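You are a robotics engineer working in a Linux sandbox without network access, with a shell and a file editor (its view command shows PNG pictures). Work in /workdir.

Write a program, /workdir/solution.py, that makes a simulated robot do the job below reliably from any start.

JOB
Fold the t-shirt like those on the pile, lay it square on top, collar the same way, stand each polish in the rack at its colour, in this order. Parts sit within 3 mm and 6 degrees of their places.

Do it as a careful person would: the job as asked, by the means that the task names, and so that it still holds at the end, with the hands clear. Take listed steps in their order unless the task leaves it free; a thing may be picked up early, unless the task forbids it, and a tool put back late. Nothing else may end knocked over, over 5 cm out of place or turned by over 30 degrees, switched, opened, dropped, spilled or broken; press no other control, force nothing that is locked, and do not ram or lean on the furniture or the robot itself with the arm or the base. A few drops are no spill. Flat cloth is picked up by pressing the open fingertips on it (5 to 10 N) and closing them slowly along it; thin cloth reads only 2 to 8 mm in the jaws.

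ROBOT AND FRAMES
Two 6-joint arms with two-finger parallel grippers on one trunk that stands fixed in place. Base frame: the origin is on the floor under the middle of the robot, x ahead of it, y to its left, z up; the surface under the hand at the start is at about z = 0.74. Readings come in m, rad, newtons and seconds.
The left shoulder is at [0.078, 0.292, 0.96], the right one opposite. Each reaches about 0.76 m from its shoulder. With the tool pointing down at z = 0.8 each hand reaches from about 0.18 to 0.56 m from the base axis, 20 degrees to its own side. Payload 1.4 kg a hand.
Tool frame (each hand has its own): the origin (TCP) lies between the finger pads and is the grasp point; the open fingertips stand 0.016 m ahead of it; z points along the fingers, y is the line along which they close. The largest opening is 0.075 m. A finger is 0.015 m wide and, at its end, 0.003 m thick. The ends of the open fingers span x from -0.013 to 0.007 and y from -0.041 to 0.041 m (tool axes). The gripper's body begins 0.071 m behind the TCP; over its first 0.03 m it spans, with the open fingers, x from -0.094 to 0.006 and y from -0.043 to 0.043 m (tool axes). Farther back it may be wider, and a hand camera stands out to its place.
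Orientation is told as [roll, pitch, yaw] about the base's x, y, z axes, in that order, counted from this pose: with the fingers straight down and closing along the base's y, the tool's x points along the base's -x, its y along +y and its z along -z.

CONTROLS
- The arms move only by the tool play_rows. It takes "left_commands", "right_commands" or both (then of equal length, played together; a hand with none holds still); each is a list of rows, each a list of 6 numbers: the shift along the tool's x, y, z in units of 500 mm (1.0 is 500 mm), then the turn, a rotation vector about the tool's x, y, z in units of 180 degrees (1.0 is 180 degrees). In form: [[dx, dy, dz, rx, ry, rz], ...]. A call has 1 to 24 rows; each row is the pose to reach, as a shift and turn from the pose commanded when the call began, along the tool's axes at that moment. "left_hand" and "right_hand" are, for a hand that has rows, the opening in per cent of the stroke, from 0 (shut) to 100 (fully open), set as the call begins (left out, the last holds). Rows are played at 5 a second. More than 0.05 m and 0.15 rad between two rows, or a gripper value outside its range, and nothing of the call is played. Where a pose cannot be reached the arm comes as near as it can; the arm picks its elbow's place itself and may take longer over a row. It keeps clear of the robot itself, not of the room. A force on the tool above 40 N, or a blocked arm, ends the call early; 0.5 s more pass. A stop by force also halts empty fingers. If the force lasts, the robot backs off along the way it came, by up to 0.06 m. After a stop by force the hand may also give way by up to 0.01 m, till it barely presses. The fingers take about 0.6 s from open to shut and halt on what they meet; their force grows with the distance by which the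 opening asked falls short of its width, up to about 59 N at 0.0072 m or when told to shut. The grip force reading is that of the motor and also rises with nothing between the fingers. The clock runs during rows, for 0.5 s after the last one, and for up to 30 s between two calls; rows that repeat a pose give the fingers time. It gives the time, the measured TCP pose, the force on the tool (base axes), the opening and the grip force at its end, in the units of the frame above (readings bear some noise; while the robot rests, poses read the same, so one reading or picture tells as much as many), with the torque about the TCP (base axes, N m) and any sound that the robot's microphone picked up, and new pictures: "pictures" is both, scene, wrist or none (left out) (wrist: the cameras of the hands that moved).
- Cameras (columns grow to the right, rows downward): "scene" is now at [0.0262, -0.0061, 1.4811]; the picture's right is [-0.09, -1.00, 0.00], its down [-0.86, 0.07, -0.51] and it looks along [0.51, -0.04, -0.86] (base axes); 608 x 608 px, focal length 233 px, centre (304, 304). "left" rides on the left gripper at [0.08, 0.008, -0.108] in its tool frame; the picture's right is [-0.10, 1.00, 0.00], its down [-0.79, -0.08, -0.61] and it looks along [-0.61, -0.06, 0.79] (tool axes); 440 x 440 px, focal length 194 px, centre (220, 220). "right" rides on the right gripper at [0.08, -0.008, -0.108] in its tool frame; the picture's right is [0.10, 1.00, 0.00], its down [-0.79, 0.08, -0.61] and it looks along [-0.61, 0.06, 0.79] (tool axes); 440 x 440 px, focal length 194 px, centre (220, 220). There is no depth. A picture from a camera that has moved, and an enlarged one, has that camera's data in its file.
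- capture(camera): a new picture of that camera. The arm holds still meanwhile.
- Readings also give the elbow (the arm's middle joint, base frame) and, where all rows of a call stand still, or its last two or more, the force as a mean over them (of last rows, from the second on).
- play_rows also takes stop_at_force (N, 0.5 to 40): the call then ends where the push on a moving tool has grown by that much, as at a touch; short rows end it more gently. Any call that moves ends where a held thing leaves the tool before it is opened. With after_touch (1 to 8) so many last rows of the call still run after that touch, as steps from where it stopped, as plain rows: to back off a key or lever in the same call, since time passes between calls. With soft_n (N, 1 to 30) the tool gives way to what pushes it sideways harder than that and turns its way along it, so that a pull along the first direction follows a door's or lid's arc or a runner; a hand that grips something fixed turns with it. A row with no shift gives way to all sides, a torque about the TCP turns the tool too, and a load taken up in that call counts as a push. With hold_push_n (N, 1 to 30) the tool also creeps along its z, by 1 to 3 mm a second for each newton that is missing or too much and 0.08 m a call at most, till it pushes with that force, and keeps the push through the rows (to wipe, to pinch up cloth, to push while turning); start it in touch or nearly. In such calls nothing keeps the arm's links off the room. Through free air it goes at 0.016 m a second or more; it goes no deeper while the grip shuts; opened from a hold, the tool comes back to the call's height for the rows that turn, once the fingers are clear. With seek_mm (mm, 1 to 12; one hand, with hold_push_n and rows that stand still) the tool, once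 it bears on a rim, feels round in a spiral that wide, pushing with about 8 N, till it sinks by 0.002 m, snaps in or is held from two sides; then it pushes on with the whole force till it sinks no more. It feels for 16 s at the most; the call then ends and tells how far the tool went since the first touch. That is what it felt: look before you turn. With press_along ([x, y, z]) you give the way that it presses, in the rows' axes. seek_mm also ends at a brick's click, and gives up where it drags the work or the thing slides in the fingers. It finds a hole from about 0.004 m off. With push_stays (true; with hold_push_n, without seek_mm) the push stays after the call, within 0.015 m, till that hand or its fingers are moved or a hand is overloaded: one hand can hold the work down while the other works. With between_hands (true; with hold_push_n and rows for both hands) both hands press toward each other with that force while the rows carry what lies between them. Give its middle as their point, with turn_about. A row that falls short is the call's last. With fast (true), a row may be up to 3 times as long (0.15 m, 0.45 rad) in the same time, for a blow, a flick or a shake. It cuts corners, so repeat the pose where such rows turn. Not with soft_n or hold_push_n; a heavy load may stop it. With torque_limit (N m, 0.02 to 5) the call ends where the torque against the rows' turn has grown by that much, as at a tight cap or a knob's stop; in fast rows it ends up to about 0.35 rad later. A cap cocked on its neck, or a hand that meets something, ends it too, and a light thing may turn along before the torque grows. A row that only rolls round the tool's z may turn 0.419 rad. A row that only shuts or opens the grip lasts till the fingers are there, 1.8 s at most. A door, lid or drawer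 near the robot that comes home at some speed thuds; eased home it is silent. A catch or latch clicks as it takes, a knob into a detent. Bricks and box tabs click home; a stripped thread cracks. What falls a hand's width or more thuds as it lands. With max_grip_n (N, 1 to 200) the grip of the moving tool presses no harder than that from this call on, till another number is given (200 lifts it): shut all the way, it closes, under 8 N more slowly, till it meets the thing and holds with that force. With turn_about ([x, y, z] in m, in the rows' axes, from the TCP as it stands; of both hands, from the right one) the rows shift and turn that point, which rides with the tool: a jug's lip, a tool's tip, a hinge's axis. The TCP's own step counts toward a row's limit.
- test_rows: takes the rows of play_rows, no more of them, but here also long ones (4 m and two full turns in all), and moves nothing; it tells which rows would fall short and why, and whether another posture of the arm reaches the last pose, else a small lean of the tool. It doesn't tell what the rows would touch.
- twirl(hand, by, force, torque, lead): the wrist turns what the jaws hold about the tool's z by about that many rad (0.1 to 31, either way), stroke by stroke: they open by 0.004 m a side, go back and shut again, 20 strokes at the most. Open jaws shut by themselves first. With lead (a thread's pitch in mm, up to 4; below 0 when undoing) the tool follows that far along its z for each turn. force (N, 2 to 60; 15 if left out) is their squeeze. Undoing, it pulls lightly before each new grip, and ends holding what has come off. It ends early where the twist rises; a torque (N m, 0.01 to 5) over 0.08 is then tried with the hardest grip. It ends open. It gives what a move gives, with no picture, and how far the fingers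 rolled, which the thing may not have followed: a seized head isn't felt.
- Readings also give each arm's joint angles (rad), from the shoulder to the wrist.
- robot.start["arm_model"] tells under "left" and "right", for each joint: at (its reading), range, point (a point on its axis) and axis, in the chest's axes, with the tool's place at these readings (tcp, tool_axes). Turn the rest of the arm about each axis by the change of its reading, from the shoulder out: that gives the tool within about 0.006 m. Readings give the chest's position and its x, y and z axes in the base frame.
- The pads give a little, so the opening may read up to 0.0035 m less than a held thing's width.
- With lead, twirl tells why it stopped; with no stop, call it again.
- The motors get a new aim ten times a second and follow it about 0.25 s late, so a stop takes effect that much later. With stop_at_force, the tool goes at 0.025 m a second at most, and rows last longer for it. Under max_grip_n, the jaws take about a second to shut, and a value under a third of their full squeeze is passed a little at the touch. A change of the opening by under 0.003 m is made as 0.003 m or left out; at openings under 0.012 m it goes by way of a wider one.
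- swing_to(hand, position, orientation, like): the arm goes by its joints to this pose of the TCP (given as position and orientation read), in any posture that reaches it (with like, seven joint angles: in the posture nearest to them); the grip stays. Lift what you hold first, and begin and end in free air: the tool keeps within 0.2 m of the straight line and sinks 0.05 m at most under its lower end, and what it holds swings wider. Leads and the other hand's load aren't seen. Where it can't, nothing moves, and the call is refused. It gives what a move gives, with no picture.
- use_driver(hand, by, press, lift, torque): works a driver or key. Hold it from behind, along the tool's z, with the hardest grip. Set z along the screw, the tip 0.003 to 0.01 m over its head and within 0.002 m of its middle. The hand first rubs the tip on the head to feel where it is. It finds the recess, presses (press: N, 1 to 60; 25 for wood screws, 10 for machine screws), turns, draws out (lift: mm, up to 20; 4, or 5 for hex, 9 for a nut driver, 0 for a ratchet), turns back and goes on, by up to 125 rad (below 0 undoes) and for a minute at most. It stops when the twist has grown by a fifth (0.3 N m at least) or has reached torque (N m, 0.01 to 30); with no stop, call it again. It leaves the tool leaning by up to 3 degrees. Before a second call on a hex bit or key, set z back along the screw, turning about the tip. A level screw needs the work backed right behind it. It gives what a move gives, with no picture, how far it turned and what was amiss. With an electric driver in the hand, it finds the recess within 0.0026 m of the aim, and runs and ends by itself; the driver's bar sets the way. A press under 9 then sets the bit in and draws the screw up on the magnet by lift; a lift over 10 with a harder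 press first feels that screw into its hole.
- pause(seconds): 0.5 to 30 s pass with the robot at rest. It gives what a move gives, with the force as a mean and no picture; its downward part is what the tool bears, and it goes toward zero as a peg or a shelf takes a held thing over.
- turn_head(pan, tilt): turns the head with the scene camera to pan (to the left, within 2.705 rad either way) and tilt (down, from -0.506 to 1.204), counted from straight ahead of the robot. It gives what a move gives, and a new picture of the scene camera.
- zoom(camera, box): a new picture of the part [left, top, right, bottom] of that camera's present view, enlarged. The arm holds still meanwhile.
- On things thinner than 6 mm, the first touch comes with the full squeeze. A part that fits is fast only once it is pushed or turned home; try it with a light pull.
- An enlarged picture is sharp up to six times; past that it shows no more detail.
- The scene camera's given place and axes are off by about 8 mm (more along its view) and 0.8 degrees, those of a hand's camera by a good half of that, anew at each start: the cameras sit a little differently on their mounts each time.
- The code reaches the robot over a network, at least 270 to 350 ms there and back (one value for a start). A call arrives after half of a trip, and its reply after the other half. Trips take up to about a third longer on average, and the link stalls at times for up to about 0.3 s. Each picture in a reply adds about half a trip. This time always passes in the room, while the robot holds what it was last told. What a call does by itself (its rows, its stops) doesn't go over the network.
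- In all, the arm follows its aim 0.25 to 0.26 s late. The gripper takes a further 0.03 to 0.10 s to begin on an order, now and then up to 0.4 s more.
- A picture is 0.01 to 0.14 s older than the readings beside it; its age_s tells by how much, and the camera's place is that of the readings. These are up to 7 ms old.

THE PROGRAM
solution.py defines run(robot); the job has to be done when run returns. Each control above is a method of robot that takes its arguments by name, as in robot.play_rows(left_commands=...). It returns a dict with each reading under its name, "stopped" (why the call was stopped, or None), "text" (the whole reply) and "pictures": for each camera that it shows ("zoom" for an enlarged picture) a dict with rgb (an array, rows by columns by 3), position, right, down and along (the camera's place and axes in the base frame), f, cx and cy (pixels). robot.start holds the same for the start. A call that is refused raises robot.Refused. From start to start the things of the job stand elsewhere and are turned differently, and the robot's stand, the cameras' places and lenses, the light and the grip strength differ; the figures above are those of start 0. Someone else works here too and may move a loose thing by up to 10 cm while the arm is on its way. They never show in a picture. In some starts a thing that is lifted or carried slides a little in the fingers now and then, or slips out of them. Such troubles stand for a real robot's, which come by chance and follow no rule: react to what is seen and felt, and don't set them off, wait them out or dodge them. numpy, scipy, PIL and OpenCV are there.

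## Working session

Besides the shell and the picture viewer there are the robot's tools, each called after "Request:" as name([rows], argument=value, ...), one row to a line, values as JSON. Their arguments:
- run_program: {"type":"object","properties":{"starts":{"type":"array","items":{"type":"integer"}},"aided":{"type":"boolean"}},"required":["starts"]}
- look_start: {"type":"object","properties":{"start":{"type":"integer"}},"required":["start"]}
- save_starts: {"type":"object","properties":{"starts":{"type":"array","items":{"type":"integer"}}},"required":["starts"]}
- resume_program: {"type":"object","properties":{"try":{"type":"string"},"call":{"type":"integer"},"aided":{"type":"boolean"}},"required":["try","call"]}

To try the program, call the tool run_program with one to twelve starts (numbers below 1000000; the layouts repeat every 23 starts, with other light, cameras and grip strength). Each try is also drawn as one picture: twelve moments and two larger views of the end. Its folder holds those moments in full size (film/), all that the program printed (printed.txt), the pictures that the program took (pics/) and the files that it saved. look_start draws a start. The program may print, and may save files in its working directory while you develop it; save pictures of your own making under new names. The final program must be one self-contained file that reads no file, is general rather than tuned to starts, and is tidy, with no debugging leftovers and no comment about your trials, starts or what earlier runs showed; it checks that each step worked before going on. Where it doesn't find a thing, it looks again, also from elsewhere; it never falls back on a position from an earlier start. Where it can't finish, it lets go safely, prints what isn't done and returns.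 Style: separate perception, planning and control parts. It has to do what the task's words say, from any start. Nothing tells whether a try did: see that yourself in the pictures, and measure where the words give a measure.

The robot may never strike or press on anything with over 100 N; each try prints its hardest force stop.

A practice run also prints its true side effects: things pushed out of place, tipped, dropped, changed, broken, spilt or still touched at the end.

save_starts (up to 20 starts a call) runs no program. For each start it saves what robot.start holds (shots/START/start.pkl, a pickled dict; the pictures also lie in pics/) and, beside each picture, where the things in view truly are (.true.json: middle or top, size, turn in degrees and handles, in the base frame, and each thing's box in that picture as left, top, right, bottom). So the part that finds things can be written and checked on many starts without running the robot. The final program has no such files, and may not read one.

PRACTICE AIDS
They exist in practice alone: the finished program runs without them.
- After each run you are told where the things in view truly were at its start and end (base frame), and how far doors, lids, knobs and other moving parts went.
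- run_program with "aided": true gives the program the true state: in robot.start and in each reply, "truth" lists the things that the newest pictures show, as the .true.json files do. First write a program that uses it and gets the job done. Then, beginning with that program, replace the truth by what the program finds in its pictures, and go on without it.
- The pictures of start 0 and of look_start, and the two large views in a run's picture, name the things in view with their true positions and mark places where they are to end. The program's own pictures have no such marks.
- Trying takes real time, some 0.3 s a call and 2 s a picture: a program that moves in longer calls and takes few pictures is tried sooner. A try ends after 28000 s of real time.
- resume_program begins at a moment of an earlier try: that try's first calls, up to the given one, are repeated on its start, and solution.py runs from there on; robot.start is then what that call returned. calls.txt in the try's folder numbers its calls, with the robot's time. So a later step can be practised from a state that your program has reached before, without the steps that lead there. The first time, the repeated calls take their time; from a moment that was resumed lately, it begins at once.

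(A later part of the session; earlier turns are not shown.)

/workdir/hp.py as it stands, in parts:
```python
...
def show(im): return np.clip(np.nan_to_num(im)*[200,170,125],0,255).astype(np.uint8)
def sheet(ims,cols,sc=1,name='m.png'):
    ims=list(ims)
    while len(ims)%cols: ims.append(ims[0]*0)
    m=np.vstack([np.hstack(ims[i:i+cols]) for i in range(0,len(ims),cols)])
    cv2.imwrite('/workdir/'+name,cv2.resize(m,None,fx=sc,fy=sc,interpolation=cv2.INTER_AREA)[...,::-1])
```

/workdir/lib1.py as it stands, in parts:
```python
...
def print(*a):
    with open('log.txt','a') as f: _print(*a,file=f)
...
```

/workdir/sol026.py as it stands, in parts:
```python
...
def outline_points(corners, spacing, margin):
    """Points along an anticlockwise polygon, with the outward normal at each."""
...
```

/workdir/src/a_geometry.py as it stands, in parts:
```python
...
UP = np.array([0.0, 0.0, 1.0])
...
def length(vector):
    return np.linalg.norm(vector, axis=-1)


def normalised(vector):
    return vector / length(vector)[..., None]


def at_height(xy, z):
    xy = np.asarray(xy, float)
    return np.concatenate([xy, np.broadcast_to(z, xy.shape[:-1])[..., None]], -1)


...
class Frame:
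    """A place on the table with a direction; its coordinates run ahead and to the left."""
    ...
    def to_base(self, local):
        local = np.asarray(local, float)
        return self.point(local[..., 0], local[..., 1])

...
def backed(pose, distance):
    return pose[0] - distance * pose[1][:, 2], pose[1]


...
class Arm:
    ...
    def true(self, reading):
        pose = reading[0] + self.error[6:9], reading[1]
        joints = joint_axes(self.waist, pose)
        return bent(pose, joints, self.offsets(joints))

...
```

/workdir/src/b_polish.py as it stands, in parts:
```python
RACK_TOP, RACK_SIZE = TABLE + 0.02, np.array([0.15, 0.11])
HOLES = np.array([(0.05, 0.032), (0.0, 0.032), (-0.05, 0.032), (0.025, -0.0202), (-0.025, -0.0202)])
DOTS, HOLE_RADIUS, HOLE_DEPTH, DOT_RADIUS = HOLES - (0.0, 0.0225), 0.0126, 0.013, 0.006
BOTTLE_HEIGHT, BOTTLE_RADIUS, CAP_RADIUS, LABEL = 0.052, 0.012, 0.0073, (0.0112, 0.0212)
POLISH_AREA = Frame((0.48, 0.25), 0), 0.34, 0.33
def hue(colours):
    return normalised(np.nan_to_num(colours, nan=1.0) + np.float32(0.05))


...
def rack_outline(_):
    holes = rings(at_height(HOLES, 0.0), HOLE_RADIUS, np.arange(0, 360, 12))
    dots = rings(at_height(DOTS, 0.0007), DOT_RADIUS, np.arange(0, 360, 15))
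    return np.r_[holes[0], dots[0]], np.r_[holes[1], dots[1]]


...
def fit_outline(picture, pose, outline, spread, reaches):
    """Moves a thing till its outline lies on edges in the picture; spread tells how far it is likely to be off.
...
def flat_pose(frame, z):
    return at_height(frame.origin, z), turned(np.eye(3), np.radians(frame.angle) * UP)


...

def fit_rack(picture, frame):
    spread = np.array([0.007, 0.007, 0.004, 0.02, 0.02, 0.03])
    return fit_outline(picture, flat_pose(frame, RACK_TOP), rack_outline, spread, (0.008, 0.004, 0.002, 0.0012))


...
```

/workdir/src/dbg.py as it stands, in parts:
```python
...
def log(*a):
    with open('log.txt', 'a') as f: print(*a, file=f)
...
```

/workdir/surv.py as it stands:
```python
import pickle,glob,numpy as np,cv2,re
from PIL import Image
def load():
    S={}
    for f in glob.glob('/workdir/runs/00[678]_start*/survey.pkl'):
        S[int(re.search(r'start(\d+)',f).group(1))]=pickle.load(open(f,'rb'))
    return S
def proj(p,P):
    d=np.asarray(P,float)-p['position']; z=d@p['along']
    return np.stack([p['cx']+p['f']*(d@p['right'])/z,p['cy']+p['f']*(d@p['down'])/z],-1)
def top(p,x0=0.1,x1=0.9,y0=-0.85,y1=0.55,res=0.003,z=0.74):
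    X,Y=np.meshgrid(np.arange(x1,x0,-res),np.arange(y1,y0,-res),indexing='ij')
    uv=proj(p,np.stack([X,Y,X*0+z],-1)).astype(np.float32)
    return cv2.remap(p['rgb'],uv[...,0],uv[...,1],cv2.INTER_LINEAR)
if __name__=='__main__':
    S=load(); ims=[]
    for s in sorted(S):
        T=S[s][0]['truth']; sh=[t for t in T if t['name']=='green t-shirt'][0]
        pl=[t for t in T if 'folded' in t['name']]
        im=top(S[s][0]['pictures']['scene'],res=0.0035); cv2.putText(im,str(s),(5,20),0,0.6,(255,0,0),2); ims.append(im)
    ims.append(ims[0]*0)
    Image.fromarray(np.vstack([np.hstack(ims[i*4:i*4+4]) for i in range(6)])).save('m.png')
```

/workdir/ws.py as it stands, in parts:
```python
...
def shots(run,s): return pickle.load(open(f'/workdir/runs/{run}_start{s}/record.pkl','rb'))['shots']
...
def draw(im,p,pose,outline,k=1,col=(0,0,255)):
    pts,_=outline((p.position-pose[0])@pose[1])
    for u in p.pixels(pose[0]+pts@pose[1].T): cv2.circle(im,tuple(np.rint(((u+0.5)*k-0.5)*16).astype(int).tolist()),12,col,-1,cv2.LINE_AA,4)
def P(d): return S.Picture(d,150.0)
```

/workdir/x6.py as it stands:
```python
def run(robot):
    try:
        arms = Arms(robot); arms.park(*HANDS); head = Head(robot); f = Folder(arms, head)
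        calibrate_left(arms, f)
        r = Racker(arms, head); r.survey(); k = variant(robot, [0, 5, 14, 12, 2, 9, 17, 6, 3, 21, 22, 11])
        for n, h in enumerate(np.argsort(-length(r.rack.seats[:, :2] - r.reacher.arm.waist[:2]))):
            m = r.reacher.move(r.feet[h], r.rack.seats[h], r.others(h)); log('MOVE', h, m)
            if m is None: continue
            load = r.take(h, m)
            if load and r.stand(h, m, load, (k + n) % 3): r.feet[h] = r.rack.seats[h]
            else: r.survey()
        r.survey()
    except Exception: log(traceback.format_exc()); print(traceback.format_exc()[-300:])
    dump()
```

```bash
cd /workdir; cat ws.py t14.py hp.py; cat mk.sh; ls runs | tail -20
```

```text
import pickle,sys,numpy as np,cv2
from hp import S,sheet,show
def shots(run,s): return pickle.load(open(f'/workdir/runs/{run}_start{s}/record.pkl','rb'))['shots']
def pic(sh,k='zoom'): return S.Picture(sh[k],sh['colour']).corrected(sh['error'])
def draw(im,p,pose,outline,k=1,col=(0,0,255)):
    pts,_=outline((p.position-pose[0])@pose[1])
    for u in p.pixels(pose[0]+pts@pose[1].T): cv2.circle(im,tuple(np.rint(((u+0.5)*k-0.5)*16).astype(int).tolist()),12,col,-1,cv2.LINE_AA,4)
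def P(d): return S.Picture(d,150.0)
import re,glob,numpy as np,sys
np.set_printoptions(precision=1,suppress=True,linewidth=200)
def arr(s): return np.array(s.split(),float)
H=[];R=[]
for f in sorted(glob.glob(f'runs/{sys.argv[1]}_*/log.txt')):
    first=True
    for l in open(f):
        if l.startswith('MOVE'): first=True; lean=float(re.search(r'lean=np.float64\(([\d.]+)',l).group(1))
        m=re.match(r'SIGHT (\d) rim \[(.*?)\] ([\d.]+) free \[(.*?)\] ([\d.]+) rel \[(.*?)\] tilt \[(.*?)\] ([\d.]+) moved \[(.*?)\]',l)
        if m:
            row=np.r_[int(re.search(r'start(\d+)',f).group(1)),int(m[1]),lean,arr(m[2]),float(m[3])*100,arr(m[4]),float(m[5])*100,arr(m[7])[:2],arr(m[9])]
            (H if first else R).append(row); first=False
H=np.array(H);R=np.array(R)
print('hover: start hole lean rim3 share free3 share tilt2 moved3'); print(H[H[:,6].argsort()][:10]); print(np.percentile(H,[5,50,95],axis=0))
print('rest'); print(R[R[:,6].argsort()][:8]); print(np.percentile(R,[5,25,50,75,95],axis=0))
import surv,numpy as np,cv2,sys
sys.path.insert(0,'/workdir')
import solution as S
SV=surv.load()
def head(s,i=3):
    d=SV[s][0]['pictures']['scene']; col=S.table_colour(d); err=S.head_camera_error(S.Picture(d,col))
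    return S.Picture(next(iter(SV[s][i]['pictures'].values())),col).corrected(err)
def things(s,name): return [t for t in SV[s][0]['truth'] if name in t['name']]
def show(im): return np.clip(np.nan_to_num(im)*[200,170,125],0,255).astype(np.uint8)
def sheet(ims,cols,sc=1,name='m.png'):
    ims=list(ims)
    while len(ims)%cols: ims.append(ims[0]*0)
    m=np.vstack([np.hstack(ims[i:i+cols]) for i in range(0,len(ims),cols)])
    cv2.imwrite('/workdir/'+name,cv2.resize(m,None,fx=sc,fy=sc,interpolation=cv2.INTER_AREA)[...,::-1])
#!/bin/bash
cd /workdir; (cat src/[a-e]_*.py; python3 keys.py; cat src/dbg.py "$@") > solution.py; python3 -m py_compile solution.py; date
026_start1
026_start11
026_start21
026_start4
026_start5
026_start7
026_start9
027_start0
027_start12
027_start14
027_start5
028_start0
028_start12
028_start14
028_start17
028_start2
028_start3
028_start5
028_start6
028_start9
```

```bash
cd /workdir; cat runs/028_start0/log.txt | cut -c1-190 | sed -n 14,90p; python3 -c "
import json
t=json.load(open('shots/0/pics/000_scene.true.json')) if False else None
" ; ls shots/0 shots/0/pics; cat shots/0/pics/*scene.true.json | head -c 2500
```

```text
  18.4 calibrate_left:1534 l1 p [ 0.329 -0.098  0.841] err [-1  2  1] rot [0 0 0] F [-1  1 -1] gap 74.9 0 
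   truth [0.472, -0.57, 0.771] 5.0
   truth [0.473, -0.563, 0.75] 3.0
  21.0 calibrate_left:1533 l8 p [ 0.499 -0.121  0.842] err [-1 -1  2] rot [0 0 0] F [-4  3  0] gap 74.9 0 
  22.0 calibrate_left:1534 l1 p [ 0.499 -0.121  0.842] err [-1 -1  2] rot [0 0 0] F [-3  1  1] gap 74.9 0 
   truth [0.472, -0.57, 0.771] 5.0
   truth [0.473, -0.563, 0.75] 3.0
  24.9 calibrate_left:1533 l9 p [0.58  0.047 0.861] err [ 0 -3  1] rot [0 0 0] F [11 -7  1] gap 74.9 0 
  25.9 calibrate_left:1534 l1 p [0.58  0.048 0.861] err [ 0 -2  1] rot [0 0 0] F [1 0 0] gap 74.9 0 
   truth [0.472, -0.57, 0.771] 5.0
   truth [0.473, -0.563, 0.75] 3.0
  32.1 survey:1385 l21 p [0.248 0.579 0.929] err [-2 -1 -1] rot [0 0 0] F [-2 -4 -3] gap 74.9 0 
   truth [0.472, -0.57, 0.771] 5.0
   truth [0.473, -0.563, 0.75] 3.0
SURVEY F(0.6667,0.2822,-38.0) 0.83605194 {0: (array([0.516, 0.154, 0.74 ]), array([-210., -123.,   -7.])), 1: (array([0.516, 0.348, 0.74 ]), array([-170.,   41.,   -7.])), 2: (array([0.598, 
MOVE 0 Move(cost=np.float64(0.648), lean=np.float64(54.0), pick=np.float64(-17.743004626212677), put=np.float64(-2.5634847711336537))
  37.8 take:1404 l16 p [0.526 0.155 0.819] err [3 3 1] rot [0 0 0] F [1 0 3] gap 36.0 0 
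  38.8 take:1405 l1 p [0.526 0.154 0.819] err [3 2 1] rot [0 0 0] F [0 0 0] gap 36.0 0 
PRE 0 1 [-6.1  2.1  2.1] 0.71
  40.5 take:1413 l3 p [0.52  0.154 0.78 ] err [3 0 2] rot [0 0 0] F [0 0 1] gap 36.0 0 
  42.5 take:1414 l1 p [0.52  0.155 0.78 ] err [3 1 1] rot [ 0 -1  0] F [ 0 -1  2] gap 13.9 35 
LOAD [ 3.   0.9 -0.4]
  43.9 take:1419 l3 p [0.517 0.158 0.849] err [ 0  4 -6] rot [0 0 0] F [ 2 -1 -4] gap 13.9 34 
  46.4 stand:1459 l8 p [0.732 0.277 0.82 ] err [ -5  -1 -10] rot [0 2 0] F [0 0 1] gap 13.9 34 
  47.7 stand:1460 l2 p [0.737 0.277 0.815] err [ 1 -1  5] rot [0 0 0] F [ 3 -1  0] gap 13.9 35 
  48.7 sight:1424 l1 p [0.737 0.277 0.815] err [ 0 -1  5] rot [0 0 0] F [4 0 2] gap 13.9 34 
SIGHT 0 rim [ 1.3  3.2 -2.8] 0.57 free [ 2.3 -0.6 18.2] 0.74 rel [ 2.3 -0.6 18.2] tilt [ 0.1  1.  -0. ] 0.74 moved [ 3.1  3.8 -1.4]
  51.4 stand:1471 l5 p [0.735 0.277 0.803] err [ 0 -1  4] rot [0 0 0] F [ 0 -1  0] gap 13.9 34 
SETTLE [-0.3  0.8 -2.5] [ 0.1  0.1 -0.2]
  52.8 stand:1471 l3 p [0.733 0.277 0.8  ] err [-1 -1  2] rot [0 0 0] F [0 0 0] gap 13.9 34 
SETTLE [ 0.9  0.3 -0. ] [ 0.1 -0.1 -0.2]
  54.2 stand:1471 l3 p [0.734 0.277 0.8  ] err [-1 -1  1] rot [0 0 0] F [-3  0  0] gap 13.9 34 
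SETTLE [0.4 0.  0.7] [ 0.1 -0.1 -0.1]
  56.3 lower:1454 l6 p [0.737 0.278 0.797] err [ 2 -1 14] rot [ 0 -1  0] F [-3  0  3] gap 13.9 35 
TRY 0 0 lean 54.0 [3.  0.2 0.9] RIM
  57.3 sight:1424 l1 p [0.737 0.278 0.797] err [ 2 -1 14] rot [ 0 -1  0] F [-2  0  2] gap 13.9 35 
SIGHT 0 rim [ 1.   3.2 -3.3] 0.59 free [3.4 0.1 0.9] 0.81 rel [3.4 0.1 0.7] tilt [1.  0.6 0. ] 0.71 moved [ 0.3 -0.2 -0.5]
  59.7 stand:1470 l3 p [0.731 0.278 0.799] err [ -4   0 -11] rot [0 1 0] F [-12   0   1] gap 13.9 34 
  61.5 stand:1471 l5 p [0.732 0.277 0.801] err [-2 -1  3] rot [0 0 0] F [-1  0  1] gap 13.9 34 
SETTLE [ 1.7  0.8 -0.8] [ 0.1 -0.1 -0.1]
  63.0 stand:1471 l3 p [0.733 0.277 0.798] err [-3 -1  0] rot [0 0 0] F [-4 -1  0] gap 13.9 35 
SETTLE [0.8 0.3 2.2] [ 0.1 -0.3 -0.1]
  64.5 stand:1471 l3 p [0.735 0.277 0.799] err [-1 -1  1] rot [0 0 0] F [-3  0  1] gap 13.9 34 
SETTLE [-1.2  0.5  1.3] [ 0.1 -0.1 -0.1]
  65.9 stand:1471 l3 p [0.735 0.278 0.799] err [-1 -1  1] rot [0 0 0] F [ 4  0 -1] gap 13.9 35 
SETTLE [-0.7 -0.3  1. ] [ 0.1 -0.1 -0.1]
  67.9 lower:1454 l6 p [0.738 0.278 0.797] err [ 3 -1 13] rot [ 0 -1  0] F [-3  0  1] gap 13.9 34 
TRY 0 1 lean 54.0 [ 4.7 -0.   0.5] RIM
  69.0 sight:1424 l1 p [0.738 0.278 0.797] err [ 3 -1 13] rot [ 0 -1  0] F [-3  0  2] gap 13.9 34 
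SIGHT 0 rim [ 0.9  3.4 -3.4] 0.6 free [5.3 0.2 1. ] 0.75 rel [5.6 0.2 0.8] tilt [ 0.9 -0.8  0. ] 0.75 moved [0.8 0.4 0.3]
  71.3 stand:1470 l3 p [0.731 0.279 0.802] err [-2  1 -8] rot [0 1 0] F [-6  0 -1] gap 13.9 34 
  73.1 stand:1471 l5 p [0.734 0.277 0.803] err [1 0 5] rot [0 0 0] F [-1  0  1] gap 13.9 34 
SETTLE [-1.   0.3 -2.9] [0.2 0.2 0. ]
  74.5 stand:1471 l3 p [0.733 0.277 0.801] err [ 1 -1  3] rot [0 0 0] F [-1  0  0] gap 13.9 34 
SETTLE [ 0.   0.5 -1.1] [ 0.2  0.1 -0. ]
  76.6 lower:1454 l6 p [0.732 0.277 0.787] err [ 0 -1  4] rot [0 0 0] F [-1 -1  1] gap 13.9 34 
TRY 0 2 lean 54.0 [-0.4 -0.5 -8.7] IN
  77.8 stand:1476 l2 p [0.733 0.277 0.787] err [ 1 -1  9] rot [0 0 0] F [-3  0  2] gap 13.9 34 
  78.8 stand:1477 l1 p [0.733 0.277 0.787] err [ 1 -1  9] rot [0 0 0] F [-4  0  1] gap 13.9 35 
  80.2 stand:1479 l2 p [0.732 0.277 0.782] err [ 0 -1  4] rot [0 0 0] F [-2  0  1] gap 24.7 0 
  82.5 stand:1480 l5 p [0.737 0.275 0.861] err [ 1 -3  1] rot [0 0 0] F [14  0 -1] gap 24.7 0 
MOVE 1 Move(cost=np.float64(0.528), lean=np.float64(44.0), pick=np.float64(4.814734288430834), put=np.float64(-0.01064593467247869))
  85.3 take:1404 l7 p [0.512 0.346 0.805] err [-11  -3 -12] rot [0 1 0] F [-6 -1 -1] gap 35.8 0 stopped in row 7 (left hand): the arm was blocked; the commanded pose is now the measured one
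    TEXT ['stopped in row 7 (left hand): the arm was blocked; the commanded pose is now the measured one']
  86.6 take:1404 l2 p [0.534 0.348 0.859] err [12  0  6] rot [ 0 -1  0] F [-1  0 -3] gap 35.8 0 
  87.6 take:1404 l1 p [0.536 0.35  0.827] err [14  1 10] rot [ 0 -2  0] F [-2 -2  2] gap 35.8 0 
  88.7 take:1405 l1 p [0.535 0.349 0.827] err [13  1 10] rot [ 0 -2  0] F [2 0 1] gap 35.8 0 
PRE 1 1 [-5.3  3.2  2.3] 0.73
  90.3 take:1413 l3 p [0.531 0.353 0.79 ] err [14  1 12] rot [ 0 -2  0] F [-1  1  1] gap 35.8 0 
  92.4 take:1414 l1 p [0.531 0.353 0.789] err [14  1 11] rot [ 0 -2  0] F [-1  1  0] gap 0.0 0 
LOAD [13.8  0.9 10. ]
  93.6 take:1418 l1 p [0.53  0.353 0.789] err [13  1 11] rot [ 0 -2  0] F [-1  0  1] gap 36.0 0 
  95.0 take:1419 l3 p [0.527 0.352 0.861] err [11  0  6] rot [ 0 -1  0] F [ 0  0 -3] gap 36.0 0 
  97.9 survey:1385 l10 p [0.256 0.582 0.935] err [6 2 5] rot [ 0 -2  0] F [3 5 2] gap 36.0 0 
   truth [0.472, -0.57, 0.771] 5.0
   truth [0.473, -0.563, 0.75] 3.0
SURVEY F(0.6673,0.2822,-37.9) 0.82802916 {0: (array([0.731, 0.279, 0.747]), array([4., 2., 0.])), 1: (array([0.516, 0.348, 0.74 ]), array([-171.,   41.,   -7.])), 2: (array([0.598, 0.156, 0.
shots/0:
pics
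start.pkl

shots/0/pics:
000_left.json
000_left.png
000_left.true.json
000_right.json
000_right.png
000_right.true.json
000_scene.json
000_scene.png
000_scene.true.json
{"time_s": 0.0, "things": [{"name": "green t-shirt", "centre": [0.524, -0.14, 0.742], "corners": [[0.264, -0.322, 0.743], [0.651, -0.415, 0.743], [0.651, 0.134, 0.743], [0.264, 0.042, 0.742]], "top_z": 0.747, "own_corners": [[0.264, 0.042, 0.742], [0.264, -0.322, 0.743], [0.651, -0.415, 0.743], [0.651, 0.134, 0.743]], "lies_open": 1.0, "neck": [0.748, -0.14, 0.742], "box": [256, 254, 395, 358]}, {"name": "party rack", "centre": [0.665, 0.279, 0.75], "size": [0.15, 0.11, 0.02], "yaw": -38.0, "tilt": 0, "foot_top_z": [0.74, 0.76], "box": [210, 246, 244, 283]}, {"name": "party polish", "centre": [0.597, 0.154, 0.766], "size": [0.024, 0.024, 0.052], "yaw": -81.0, "tilt": 0, "foot_top_z": [0.74, 0.792], "box": [248, 268, 255, 280]}, {"name": "party polish", "centre": [0.514, 0.343, 0.766], "size": [0.024, 0.024, 0.052], "yaw": 145.0, "tilt": 0, "foot_top_z": [0.74, 0.792]}, {"name": "party polish", "centre": [0.514, 0.15, 0.766], "size": [0.024, 0.024, 0.052], "yaw": -52.0, "tilt": 0, "foot_top_z": [0.74, 0.792], "box": [248, 286, 256, 298]}, {"name": "party polish", "centre": [0.415, 0.123, 0.766], "size": [0.024, 0.024, 0.052], "yaw": -143.0, "tilt": 0, "foot_top_z": [0.74, 0.792], "box": [255, 309, 263, 321]}, {"name": "party polish", "centre": [0.452, 0.228, 0.766], "size": [0.024, 0.024, 0.052], "yaw": 179.0, "tilt": 0, "foot_top_z": [0.74, 0.792]}]}
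```

```bash
cd /workdir; cat > t15.py <<'E'
import pickle,sys,numpy as np,cv2,glob,re
from hp import S,sheet,show
from ws import *
np.set_printoptions(precision=1,suppress=True,linewidth=200)
out=[]
for f in sorted(glob.glob('runs/028_*')):
    s=int(f.split('start')[1]); sh=shots('028',s)
    m=re.search(r'SURVEY F\((.*?)\)',open(f+'/log.txt').read()); x=[float(v) for v in m[1].split(',')]; fr=S.Frame(x[:2],x[2])
    for i,d in enumerate(sh):
        if d['tag'] in('hover','rest'):
            p=P(d['picture']); pose,share=S.fit_rack(p,fr); out.append((share,s,i,d['tag'],p,pose,fr))
out.sort(key=lambda o:o[0])
print(len(out),[round(o[0],2) for o in out])
ims=[]
for share,s,i,tag,p,pose,fr in out[:12:2]+out[20:32:4]:
    im=cv2.resize(show(p.rgb),None,fx=1.5,fy=1.5); draw(im,p,pose,S.rack_outline,1.5,(255,0,0)); im=im[::-1,::-1].copy()
    cv2.putText(im,f'{s} {i} {tag} {share:.2f}',(5,20),0,0.6,(255,255,0),2); ims.append(im[60:560,80:580].copy()); cv2.putText(ims[-1],f'{s} {i} {tag} {share:.2f}',(5,20),0,0.6,(255,255,0),2)
sheet(ims,3)
E
python3 t15.py
```

```text
96 [np.float64(0.19), np.float64(0.22), np.float64(0.26), np.float64(0.29), np.float64(0.33), np.float64(0.35), np.float64(0.36), np.float64(0.37), np.float64(0.38), np.float64(0.38), np.float64(0.38), np.float64(0.39), np.float64(0.4), np.float64(0.4), np.float64(0.41), np.float64(0.43), np.float64(0.43), np.float64(0.43), np.float64(0.43), np.float64(0.43), np.float64(0.48), np.float64(0.48), np.float64(0.48), np.float64(0.54), np.float64(0.54), np.float64(0.54), np.float64(0.56), np.float64(0.56), np.float64(0.57), np.float64(0.57), np.float64(0.57), np.float64(0.58), np.float64(0.58), np.float64(0.58), np.float64(0.59), np.float64(0.59), np.float64(0.61), np.float64(0.61), np.float64(0.64), np.float64(0.64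), np.float64(0.66), np.float64(0.66), np.float64(0.66), np.float64(0.67), np.float64(0.68), np.float64(0.68), np.float64(0.69), np.float64(0.7), np.float64(0.7), np.float64(0.7), np.float64(0.7), np.float64(0.7), np.float64(0.7), np.float64(0.7), np.float64(0.7), np.float64(0.71), np.float64(0.71), np.float64(0.71), np.float64(0.72), np.float64(0.73), np.float64(0.73), np.float64(0.73), np.float64(0.76), np.float64(0.76), np.float64(0.76), np.float64(0.77), np.float64(0.77), np.float64(0.77), np.float64(0.78), np.float64(0.78), np.float64(0.78), np.float64(0.78), np.float64(0.79), np.float64(0.82), np.float64(0.84), np.float64(0.85), np.float64(0.85), np.float64(0.86), np.float64(0.86), np.float64(0.86), np.float64(0.86), np.float64(0.87), np.float64(0.87), np.float64(0.87), np.float64(0.87), np.float64(0.88), np.float64(0.88), np.float64(0.89), np.float64(0.89), np.float64(0.89), np.float64(0.89), np.float64(0.9), np.float64(0.9), np.float64(0.9), np.float64(0.91), np.float64(0.94)]
```

View /workdir/m.png

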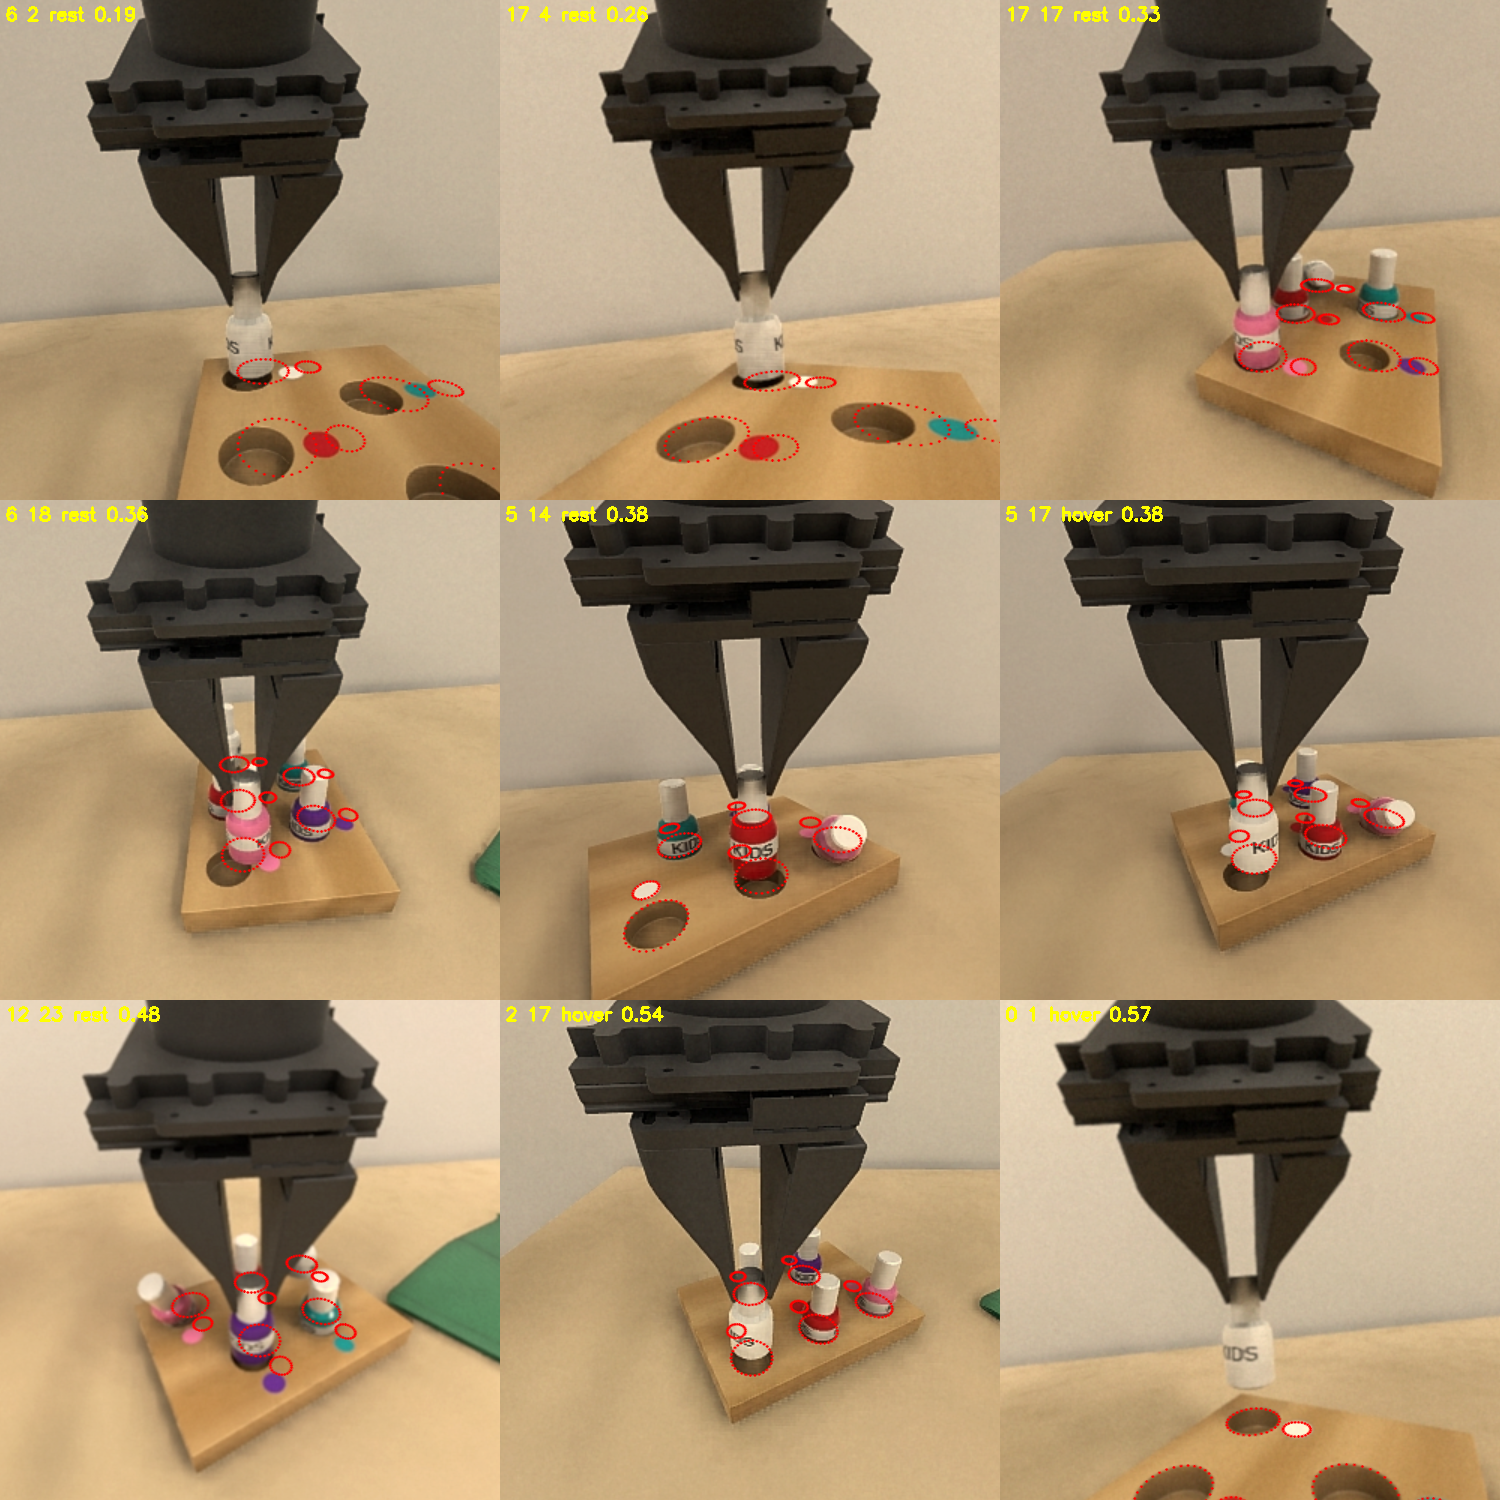

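```bash
cd /workdir; python3 - <<'E'
s=open('src/b_polish.py').read()
s=s.replace("0.0126, 0.013, 0.006","0.0126, 0.01, 0.006").replace("0.0073, (0.0112, 0.0212)","0.0075, (0.0118, 0.0212)")
s=s.replace('''def fit_rack(picture, frame):
    spread = np.array([0.007, 0.007, 0.004, 0.02, 0.02, 0.03])
    return fit_outline(picture, flat_pose(frame, RACK_TOP), rack_outline, spread, (0.008, 0.004, 0.002, 0.0012))
''','''def in_sight(picture, points, balls):
    """Which points are in the picture and not hidden by balls, given as rows of middle and radius."""
    pixels = picture.pixels(points)
    rays, middles = normalised(points - picture.position), balls[:, :3] - picture.position
    hidden = (length(np.cross(rays[:, None], middles)) < balls[:, 3]) & (rays @ middles.T < length(points - picture.position)[:, None])
    return ((pixels > 8) & (pixels < picture.rgb.shape[0] - 8)).all(1) & ~hidden.any(1)


def best_shift(picture, points, tangents, shifts):
    """The one of some shifts that brings most of an outline onto edges in the picture."""
    shades = hue(picture.rgb) * 2 + np.sqrt(picture.rgb)
    along = normalised(picture.pixels(points + 0.001 * tangents) - picture.pixels(points))
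    pixels = picture.pixels(points + shifts[:, None]).astype(np.float32)
    right, down = (cv2.remap(ndimage.gaussian_filter(shades, (1.5, 1.5, 0), order + (0,)), pixels, None, cv2.INTER_LINEAR)
                   for order in ((0, 1), (1, 0)))
    return shifts[np.minimum(length(right * along[:, 1:] - down * along[:, :1]), 0.03).sum(1).argmax()]


def fit_rack(picture, pose, balls, reach):
    """The rack's pose within reach of a guess, and the share that was found of what balls leave in sight of it."""
    corners = RACK_SIZE / 2 * [(1, 1), (-1, 1), (-1, -1), (1, -1)]
    sides, normals = outline_points(corners, 0.007, 0.01)
    points, tangents = rack_outline(None)
    points, tangents = np.r_[points, at_height(sides, 0.0)], np.r_[tangents, np.cross(UP, at_height(normals, 0.0))]
    steps = np.linspace(-reach, reach, 2 * round(reach / 0.002) + 1)
    shifts = np.stack(np.meshgrid(steps, steps, steps[abs(steps) < 0.007]), -1).reshape(-1, 3)
    seen = in_sight(picture, pose[0] + points @ pose[1].T, balls)
    if seen.sum() < 30:
        return pose, 0.0
    place = pose[0] + best_shift(picture, pose[0] + points[seen] @ pose[1].T, tangents[seen] @ pose[1].T, shifts)
    seen = in_sight(picture, place + points @ pose[1].T, balls)
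    return fit_outline(picture, (place, pose[1]), lambda _: (points[seen], tangents[seen]),
                       np.array([0.003, 0.003, 0.003, 0.02, 0.02, 0.02]), (0.003, 0.002, 0.0012))


def hiding(hand, feet):
    """Balls that cover the fingers and the bottles with these feet."""
    return np.array([np.r_[backed(hand, back)[0], 0.016 + 0.4 * back] for back in (0.01, 0.03, 0.06)]
                    + [np.r_[foot + height * UP, radius] for foot in feet
                       for height, radius in ((0.011, 0.0155), (0.022, 0.0145), (0.035, 0.011), (0.047, 0.012))])
''')
open('src/b_polish.py','w').write(s)
E
./mk.sh x6.py; cat > t15.py <<'E'
import pickle,sys,numpy as np,cv2,glob,re,time
from hp import S,sheet,show
from ws import *
np.set_printoptions(precision=1,suppress=True,linewidth=200)
out=[]
for f in sorted(glob.glob('runs/028_*')):
    s=int(f.split('start')[1]); sh=shots('028',s)
    m=re.search(r'SURVEY F\((.*?)\)',open(f+'/log.txt').read()); x=[float(v) for v in m[1].split(',')]; fr=S.Frame(x[:2],x[2])
    seats=S.at_height(fr.to_base(S.HOLES),0.75); done=[]; line=[]
    for i,d in enumerate(sh):
        if d['tag'] in('hover','rest'):
            if d['hole'] not in done: done.append(d['hole'])
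            p=P(d['picture']); t=time.time()
            pose,share=S.fit_rack(p,S.flat_pose(fr,0.76),S.hiding(d['hand'],[d['bottle'][0]]+[seats[h] for h in done[:-1]]),0.016); out.append((share,s,i,d['tag'],p,pose,fr))
            rim=pose[0]+pose[1]@np.r_[S.HOLES[d['hole']],0]
            print(s,i,d['hole'],d['tag'],round(share,2),1000*(rim-seats[d['hole']]-[0,0,.01]),np.degrees(pose[1][:2,2]),round(time.time()-t,2)) if s in (5,6,17,12) else 0
out.sort(key=lambda o:o[0])
print(len(out),np.array([100*o[0] for o in out]).round())
ims=[]
for share,s,i,tag,p,pose,fr in out[:6]:
    im=cv2.resize(show(p.rgb),None,fx=1.5,fy=1.5); draw(im,p,pose,S.rack_outline,1.5,(255,0,0)); im=im[::-1,::-1].copy()
    ims.append(im[160:660,80:580].copy()); cv2.putText(ims[-1],f'{s} {i} {tag} {share:.2f}',(5,20),0,0.6,(255,255,0),2)
sheet(ims,3,0.8)
E
python3 t15.py
```

```text
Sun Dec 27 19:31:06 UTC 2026
12 1 0 hover 0.88 [-4.4  1.7  0.3] [-0.7 -0. ] 0.12
12 2 0 rest 0.87 [-4.3  1.8  0.2] [-1.  -0.1] 0.14
12 5 1 hover 0.87 [-4.4  2.3  0.2] [-1. -0.] 0.14
12 8 2 hover 0.77 [-4.9  4.2 -0.4] [-0.8 -0.4] 0.14
12 9 2 rest 0.75 [-4.6  3.5 -0.3] [-1.  -0.7] 0.13
12 10 2 rest 0.79 [-4.5  3.4 -0.8] [-0.9 -0.6] 0.12
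12 11 2 rest 0.82 [-4.4  3.3 -0.5] [-0.9 -0.6] 0.12
12 12 2 rest 0.78 [-4.4  3.5 -0.5] [-0.9 -0.7] 0.12
12 14 3 hover 0.77 [-4.   4.3 -0.5] [0.1 0.3] 0.11
12 15 3 rest 0.76 [-4.3  4.3 -0.7] [-0.   0.3] 0.11
12 16 3 rest 0.79 [-4.1  3.2 -0.5] [-0.2  0.3] 0.11
12 17 3 rest 0.77 [-3.6  3.  -0.5] [-1.2  0.2] 0.1
12 18 3 rest 0.76 [-4.5  4.  -0.4] [-0.1  0.4] 0.11
12 20 4 hover 0.84 [-5.2  3.1 -0.4] [0.2 0.2] 0.09
12 21 4 rest 0.81 [-5.   3.5 -0.3] [-0.3 -0.2] 0.08
12 22 4 rest 0.84 [-4.7  4.2 -0.3] [-0.2 -0.1] 0.09
12 23 4 rest 0.8 [-5.1  4.9  0.1] [ 0.2 -0.2] 0.08
12 24 4 rest 0.81 [-4.7  4.1 -0.8] [-0.2 -0.2] 0.08
17 1 0 hover 0.89 [3.7 5.4 0.7] [-0.1 -0.4] 0.11
17 2 0 rest 0.86 [3.3 8.7 0.4] [-0.1 -0.4] 0.1
17 3 0 rest 0.84 [ 5.5  5.8 -0.1] [ 0.1 -0.2] 0.11
17 4 0 rest 0.89 [3.4 8.7 0.6] [-0.2 -0.5] 0.1
17 5 0 rest 0.87 [3.2 6.1 0.1] [-0.  -0.3] 0.12
17 7 1 hover 0.88 [ 2.4  6.1 -0.6] [-0.1 -0.4] 0.13
17 10 3 hover 0.85 [ 2.3  5.3 -0.3] [-0.  -0.1] 0.12
17 13 2 hover 0.81 [ 1.4  6.1 -1.4] [-0.1 -0.4] 0.12
17 14 2 rest 0.79 [ 2.2  7.7 -2.6] [-0.1 -0.5] 0.11
17 15 2 rest 0.82 [ 2.8  4.3 -3.3] [-0.2 -0.3] 0.11
17 16 2 rest 0.83 [ 1.5  6.1 -2.6] [-0.1 -0.5] 0.11
17 17 2 rest 0.83 [ 1.5  6.4 -1.9] [-0.3 -0.7] 0.11
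17 20 4 hover 0.78 [ 1.3  6.7 -0.9] [0.3 0.5] 0.09
5 1 4 hover 0.96 [-2.8  1.2 -3.4] [-0.2  0. ] 0.11
5 4 3 hover 0.92 [-4.1  3.6 -3.1] [-0.1 -0.3] 0.12
5 7 2 hover 0.87 [-4.9  1.7 -3. ] [-0.3 -0.2] 0.1
5 8 2 rest 0.85 [-4.7  2.9 -3.7] [-0.3 -0.2] 0.11
5 9 2 rest 0.86 [-5.2  1.7 -3.6] [-0.3 -0.1] 0.12
5 10 2 rest 0.85 [-3.7  2.4 -3.5] [-0.4 -0.1] 0.12
5 11 2 rest 0.84 [-4.6  2.1 -3.4] [-0.3 -0.1] 0.11
5 13 1 hover 0.78 [-2.8  3.5 -2.9] [-0.  0.] 0.09
5 14 1 rest 0.76 [-3.6  3.1 -4. ] [-0.4 -0.3] 0.09
5 17 0 hover 0.66 [-4.4  4.5 -1.4] [ 0.4 -0.3] 0.07
6 1 0 hover 0.87 [-0.2  6.5 -0.1] [-0.6 -0.7] 0.14
6 2 0 rest 0.9 [-0.8  8.5 -0.9] [-0.4 -0.8] 0.13
6 3 0 rest 0.87 [ 1.7  7.6 -1. ] [-0.4 -0.5] 0.12
6 4 0 rest 0.88 [-0.6  8.7 -0.6] [-0.4 -0.7] 0.11
6 5 0 rest 0.88 [-0.4  6.9 -0.9] [-0.3 -0.5] 0.12
6 7 3 hover 0.85 [ 0.8  7.4 -0.9] [-0.4 -0.5] 0.12
6 10 1 hover 0.88 [-1.3  7.  -0.9] [-0.3 -0.9] 0.12
6 13 4 hover 0.86 [-0.5  5.7 -1.9] [-0.2 -0.6] 0.1
6 16 2 hover 0.94 [-2.5  6.2 -0.9] [-1.  -1.7] 0.07
6 17 2 rest 0.9 [-2.   6.5 -2.5] [-1.  -1.5] 0.07
6 18 2 rest 0.93 [-1.5  6.7 -2.9] [-0.7 -1.5] 0.07
6 19 2 rest 0.92 [-2.3  6.6 -2.7] [-0.6 -1.5] 0.07
6 20 2 rest 0.91 [-2.1  6.8 -2.8] [-0.9 -1.3] 0.07
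96 [56. 66. 67. 72. 74. 75. 75. 75. 76. 76. 76. 77. 77. 77. 78. 78. 78. 78. 79. 79. 79. 80. 80. 80. 81. 81. 81. 82. 82. 82. 82. 83. 83. 83. 84. 84. 84. 84. 84. 84. 85. 85. 85. 85. 85. 85. 85. 86. 86.
 86. 86. 86. 87. 87. 87. 87. 87. 87. 88. 88. 88. 88. 88. 88. 88. 89. 89. 89. 89. 89. 89. 89. 90. 90. 90. 90. 90. 91. 91. 91. 92. 92. 92. 93. 93. 94. 94. 94. 94. 94. 94. 95. 95. 96. 96. 97.]
```

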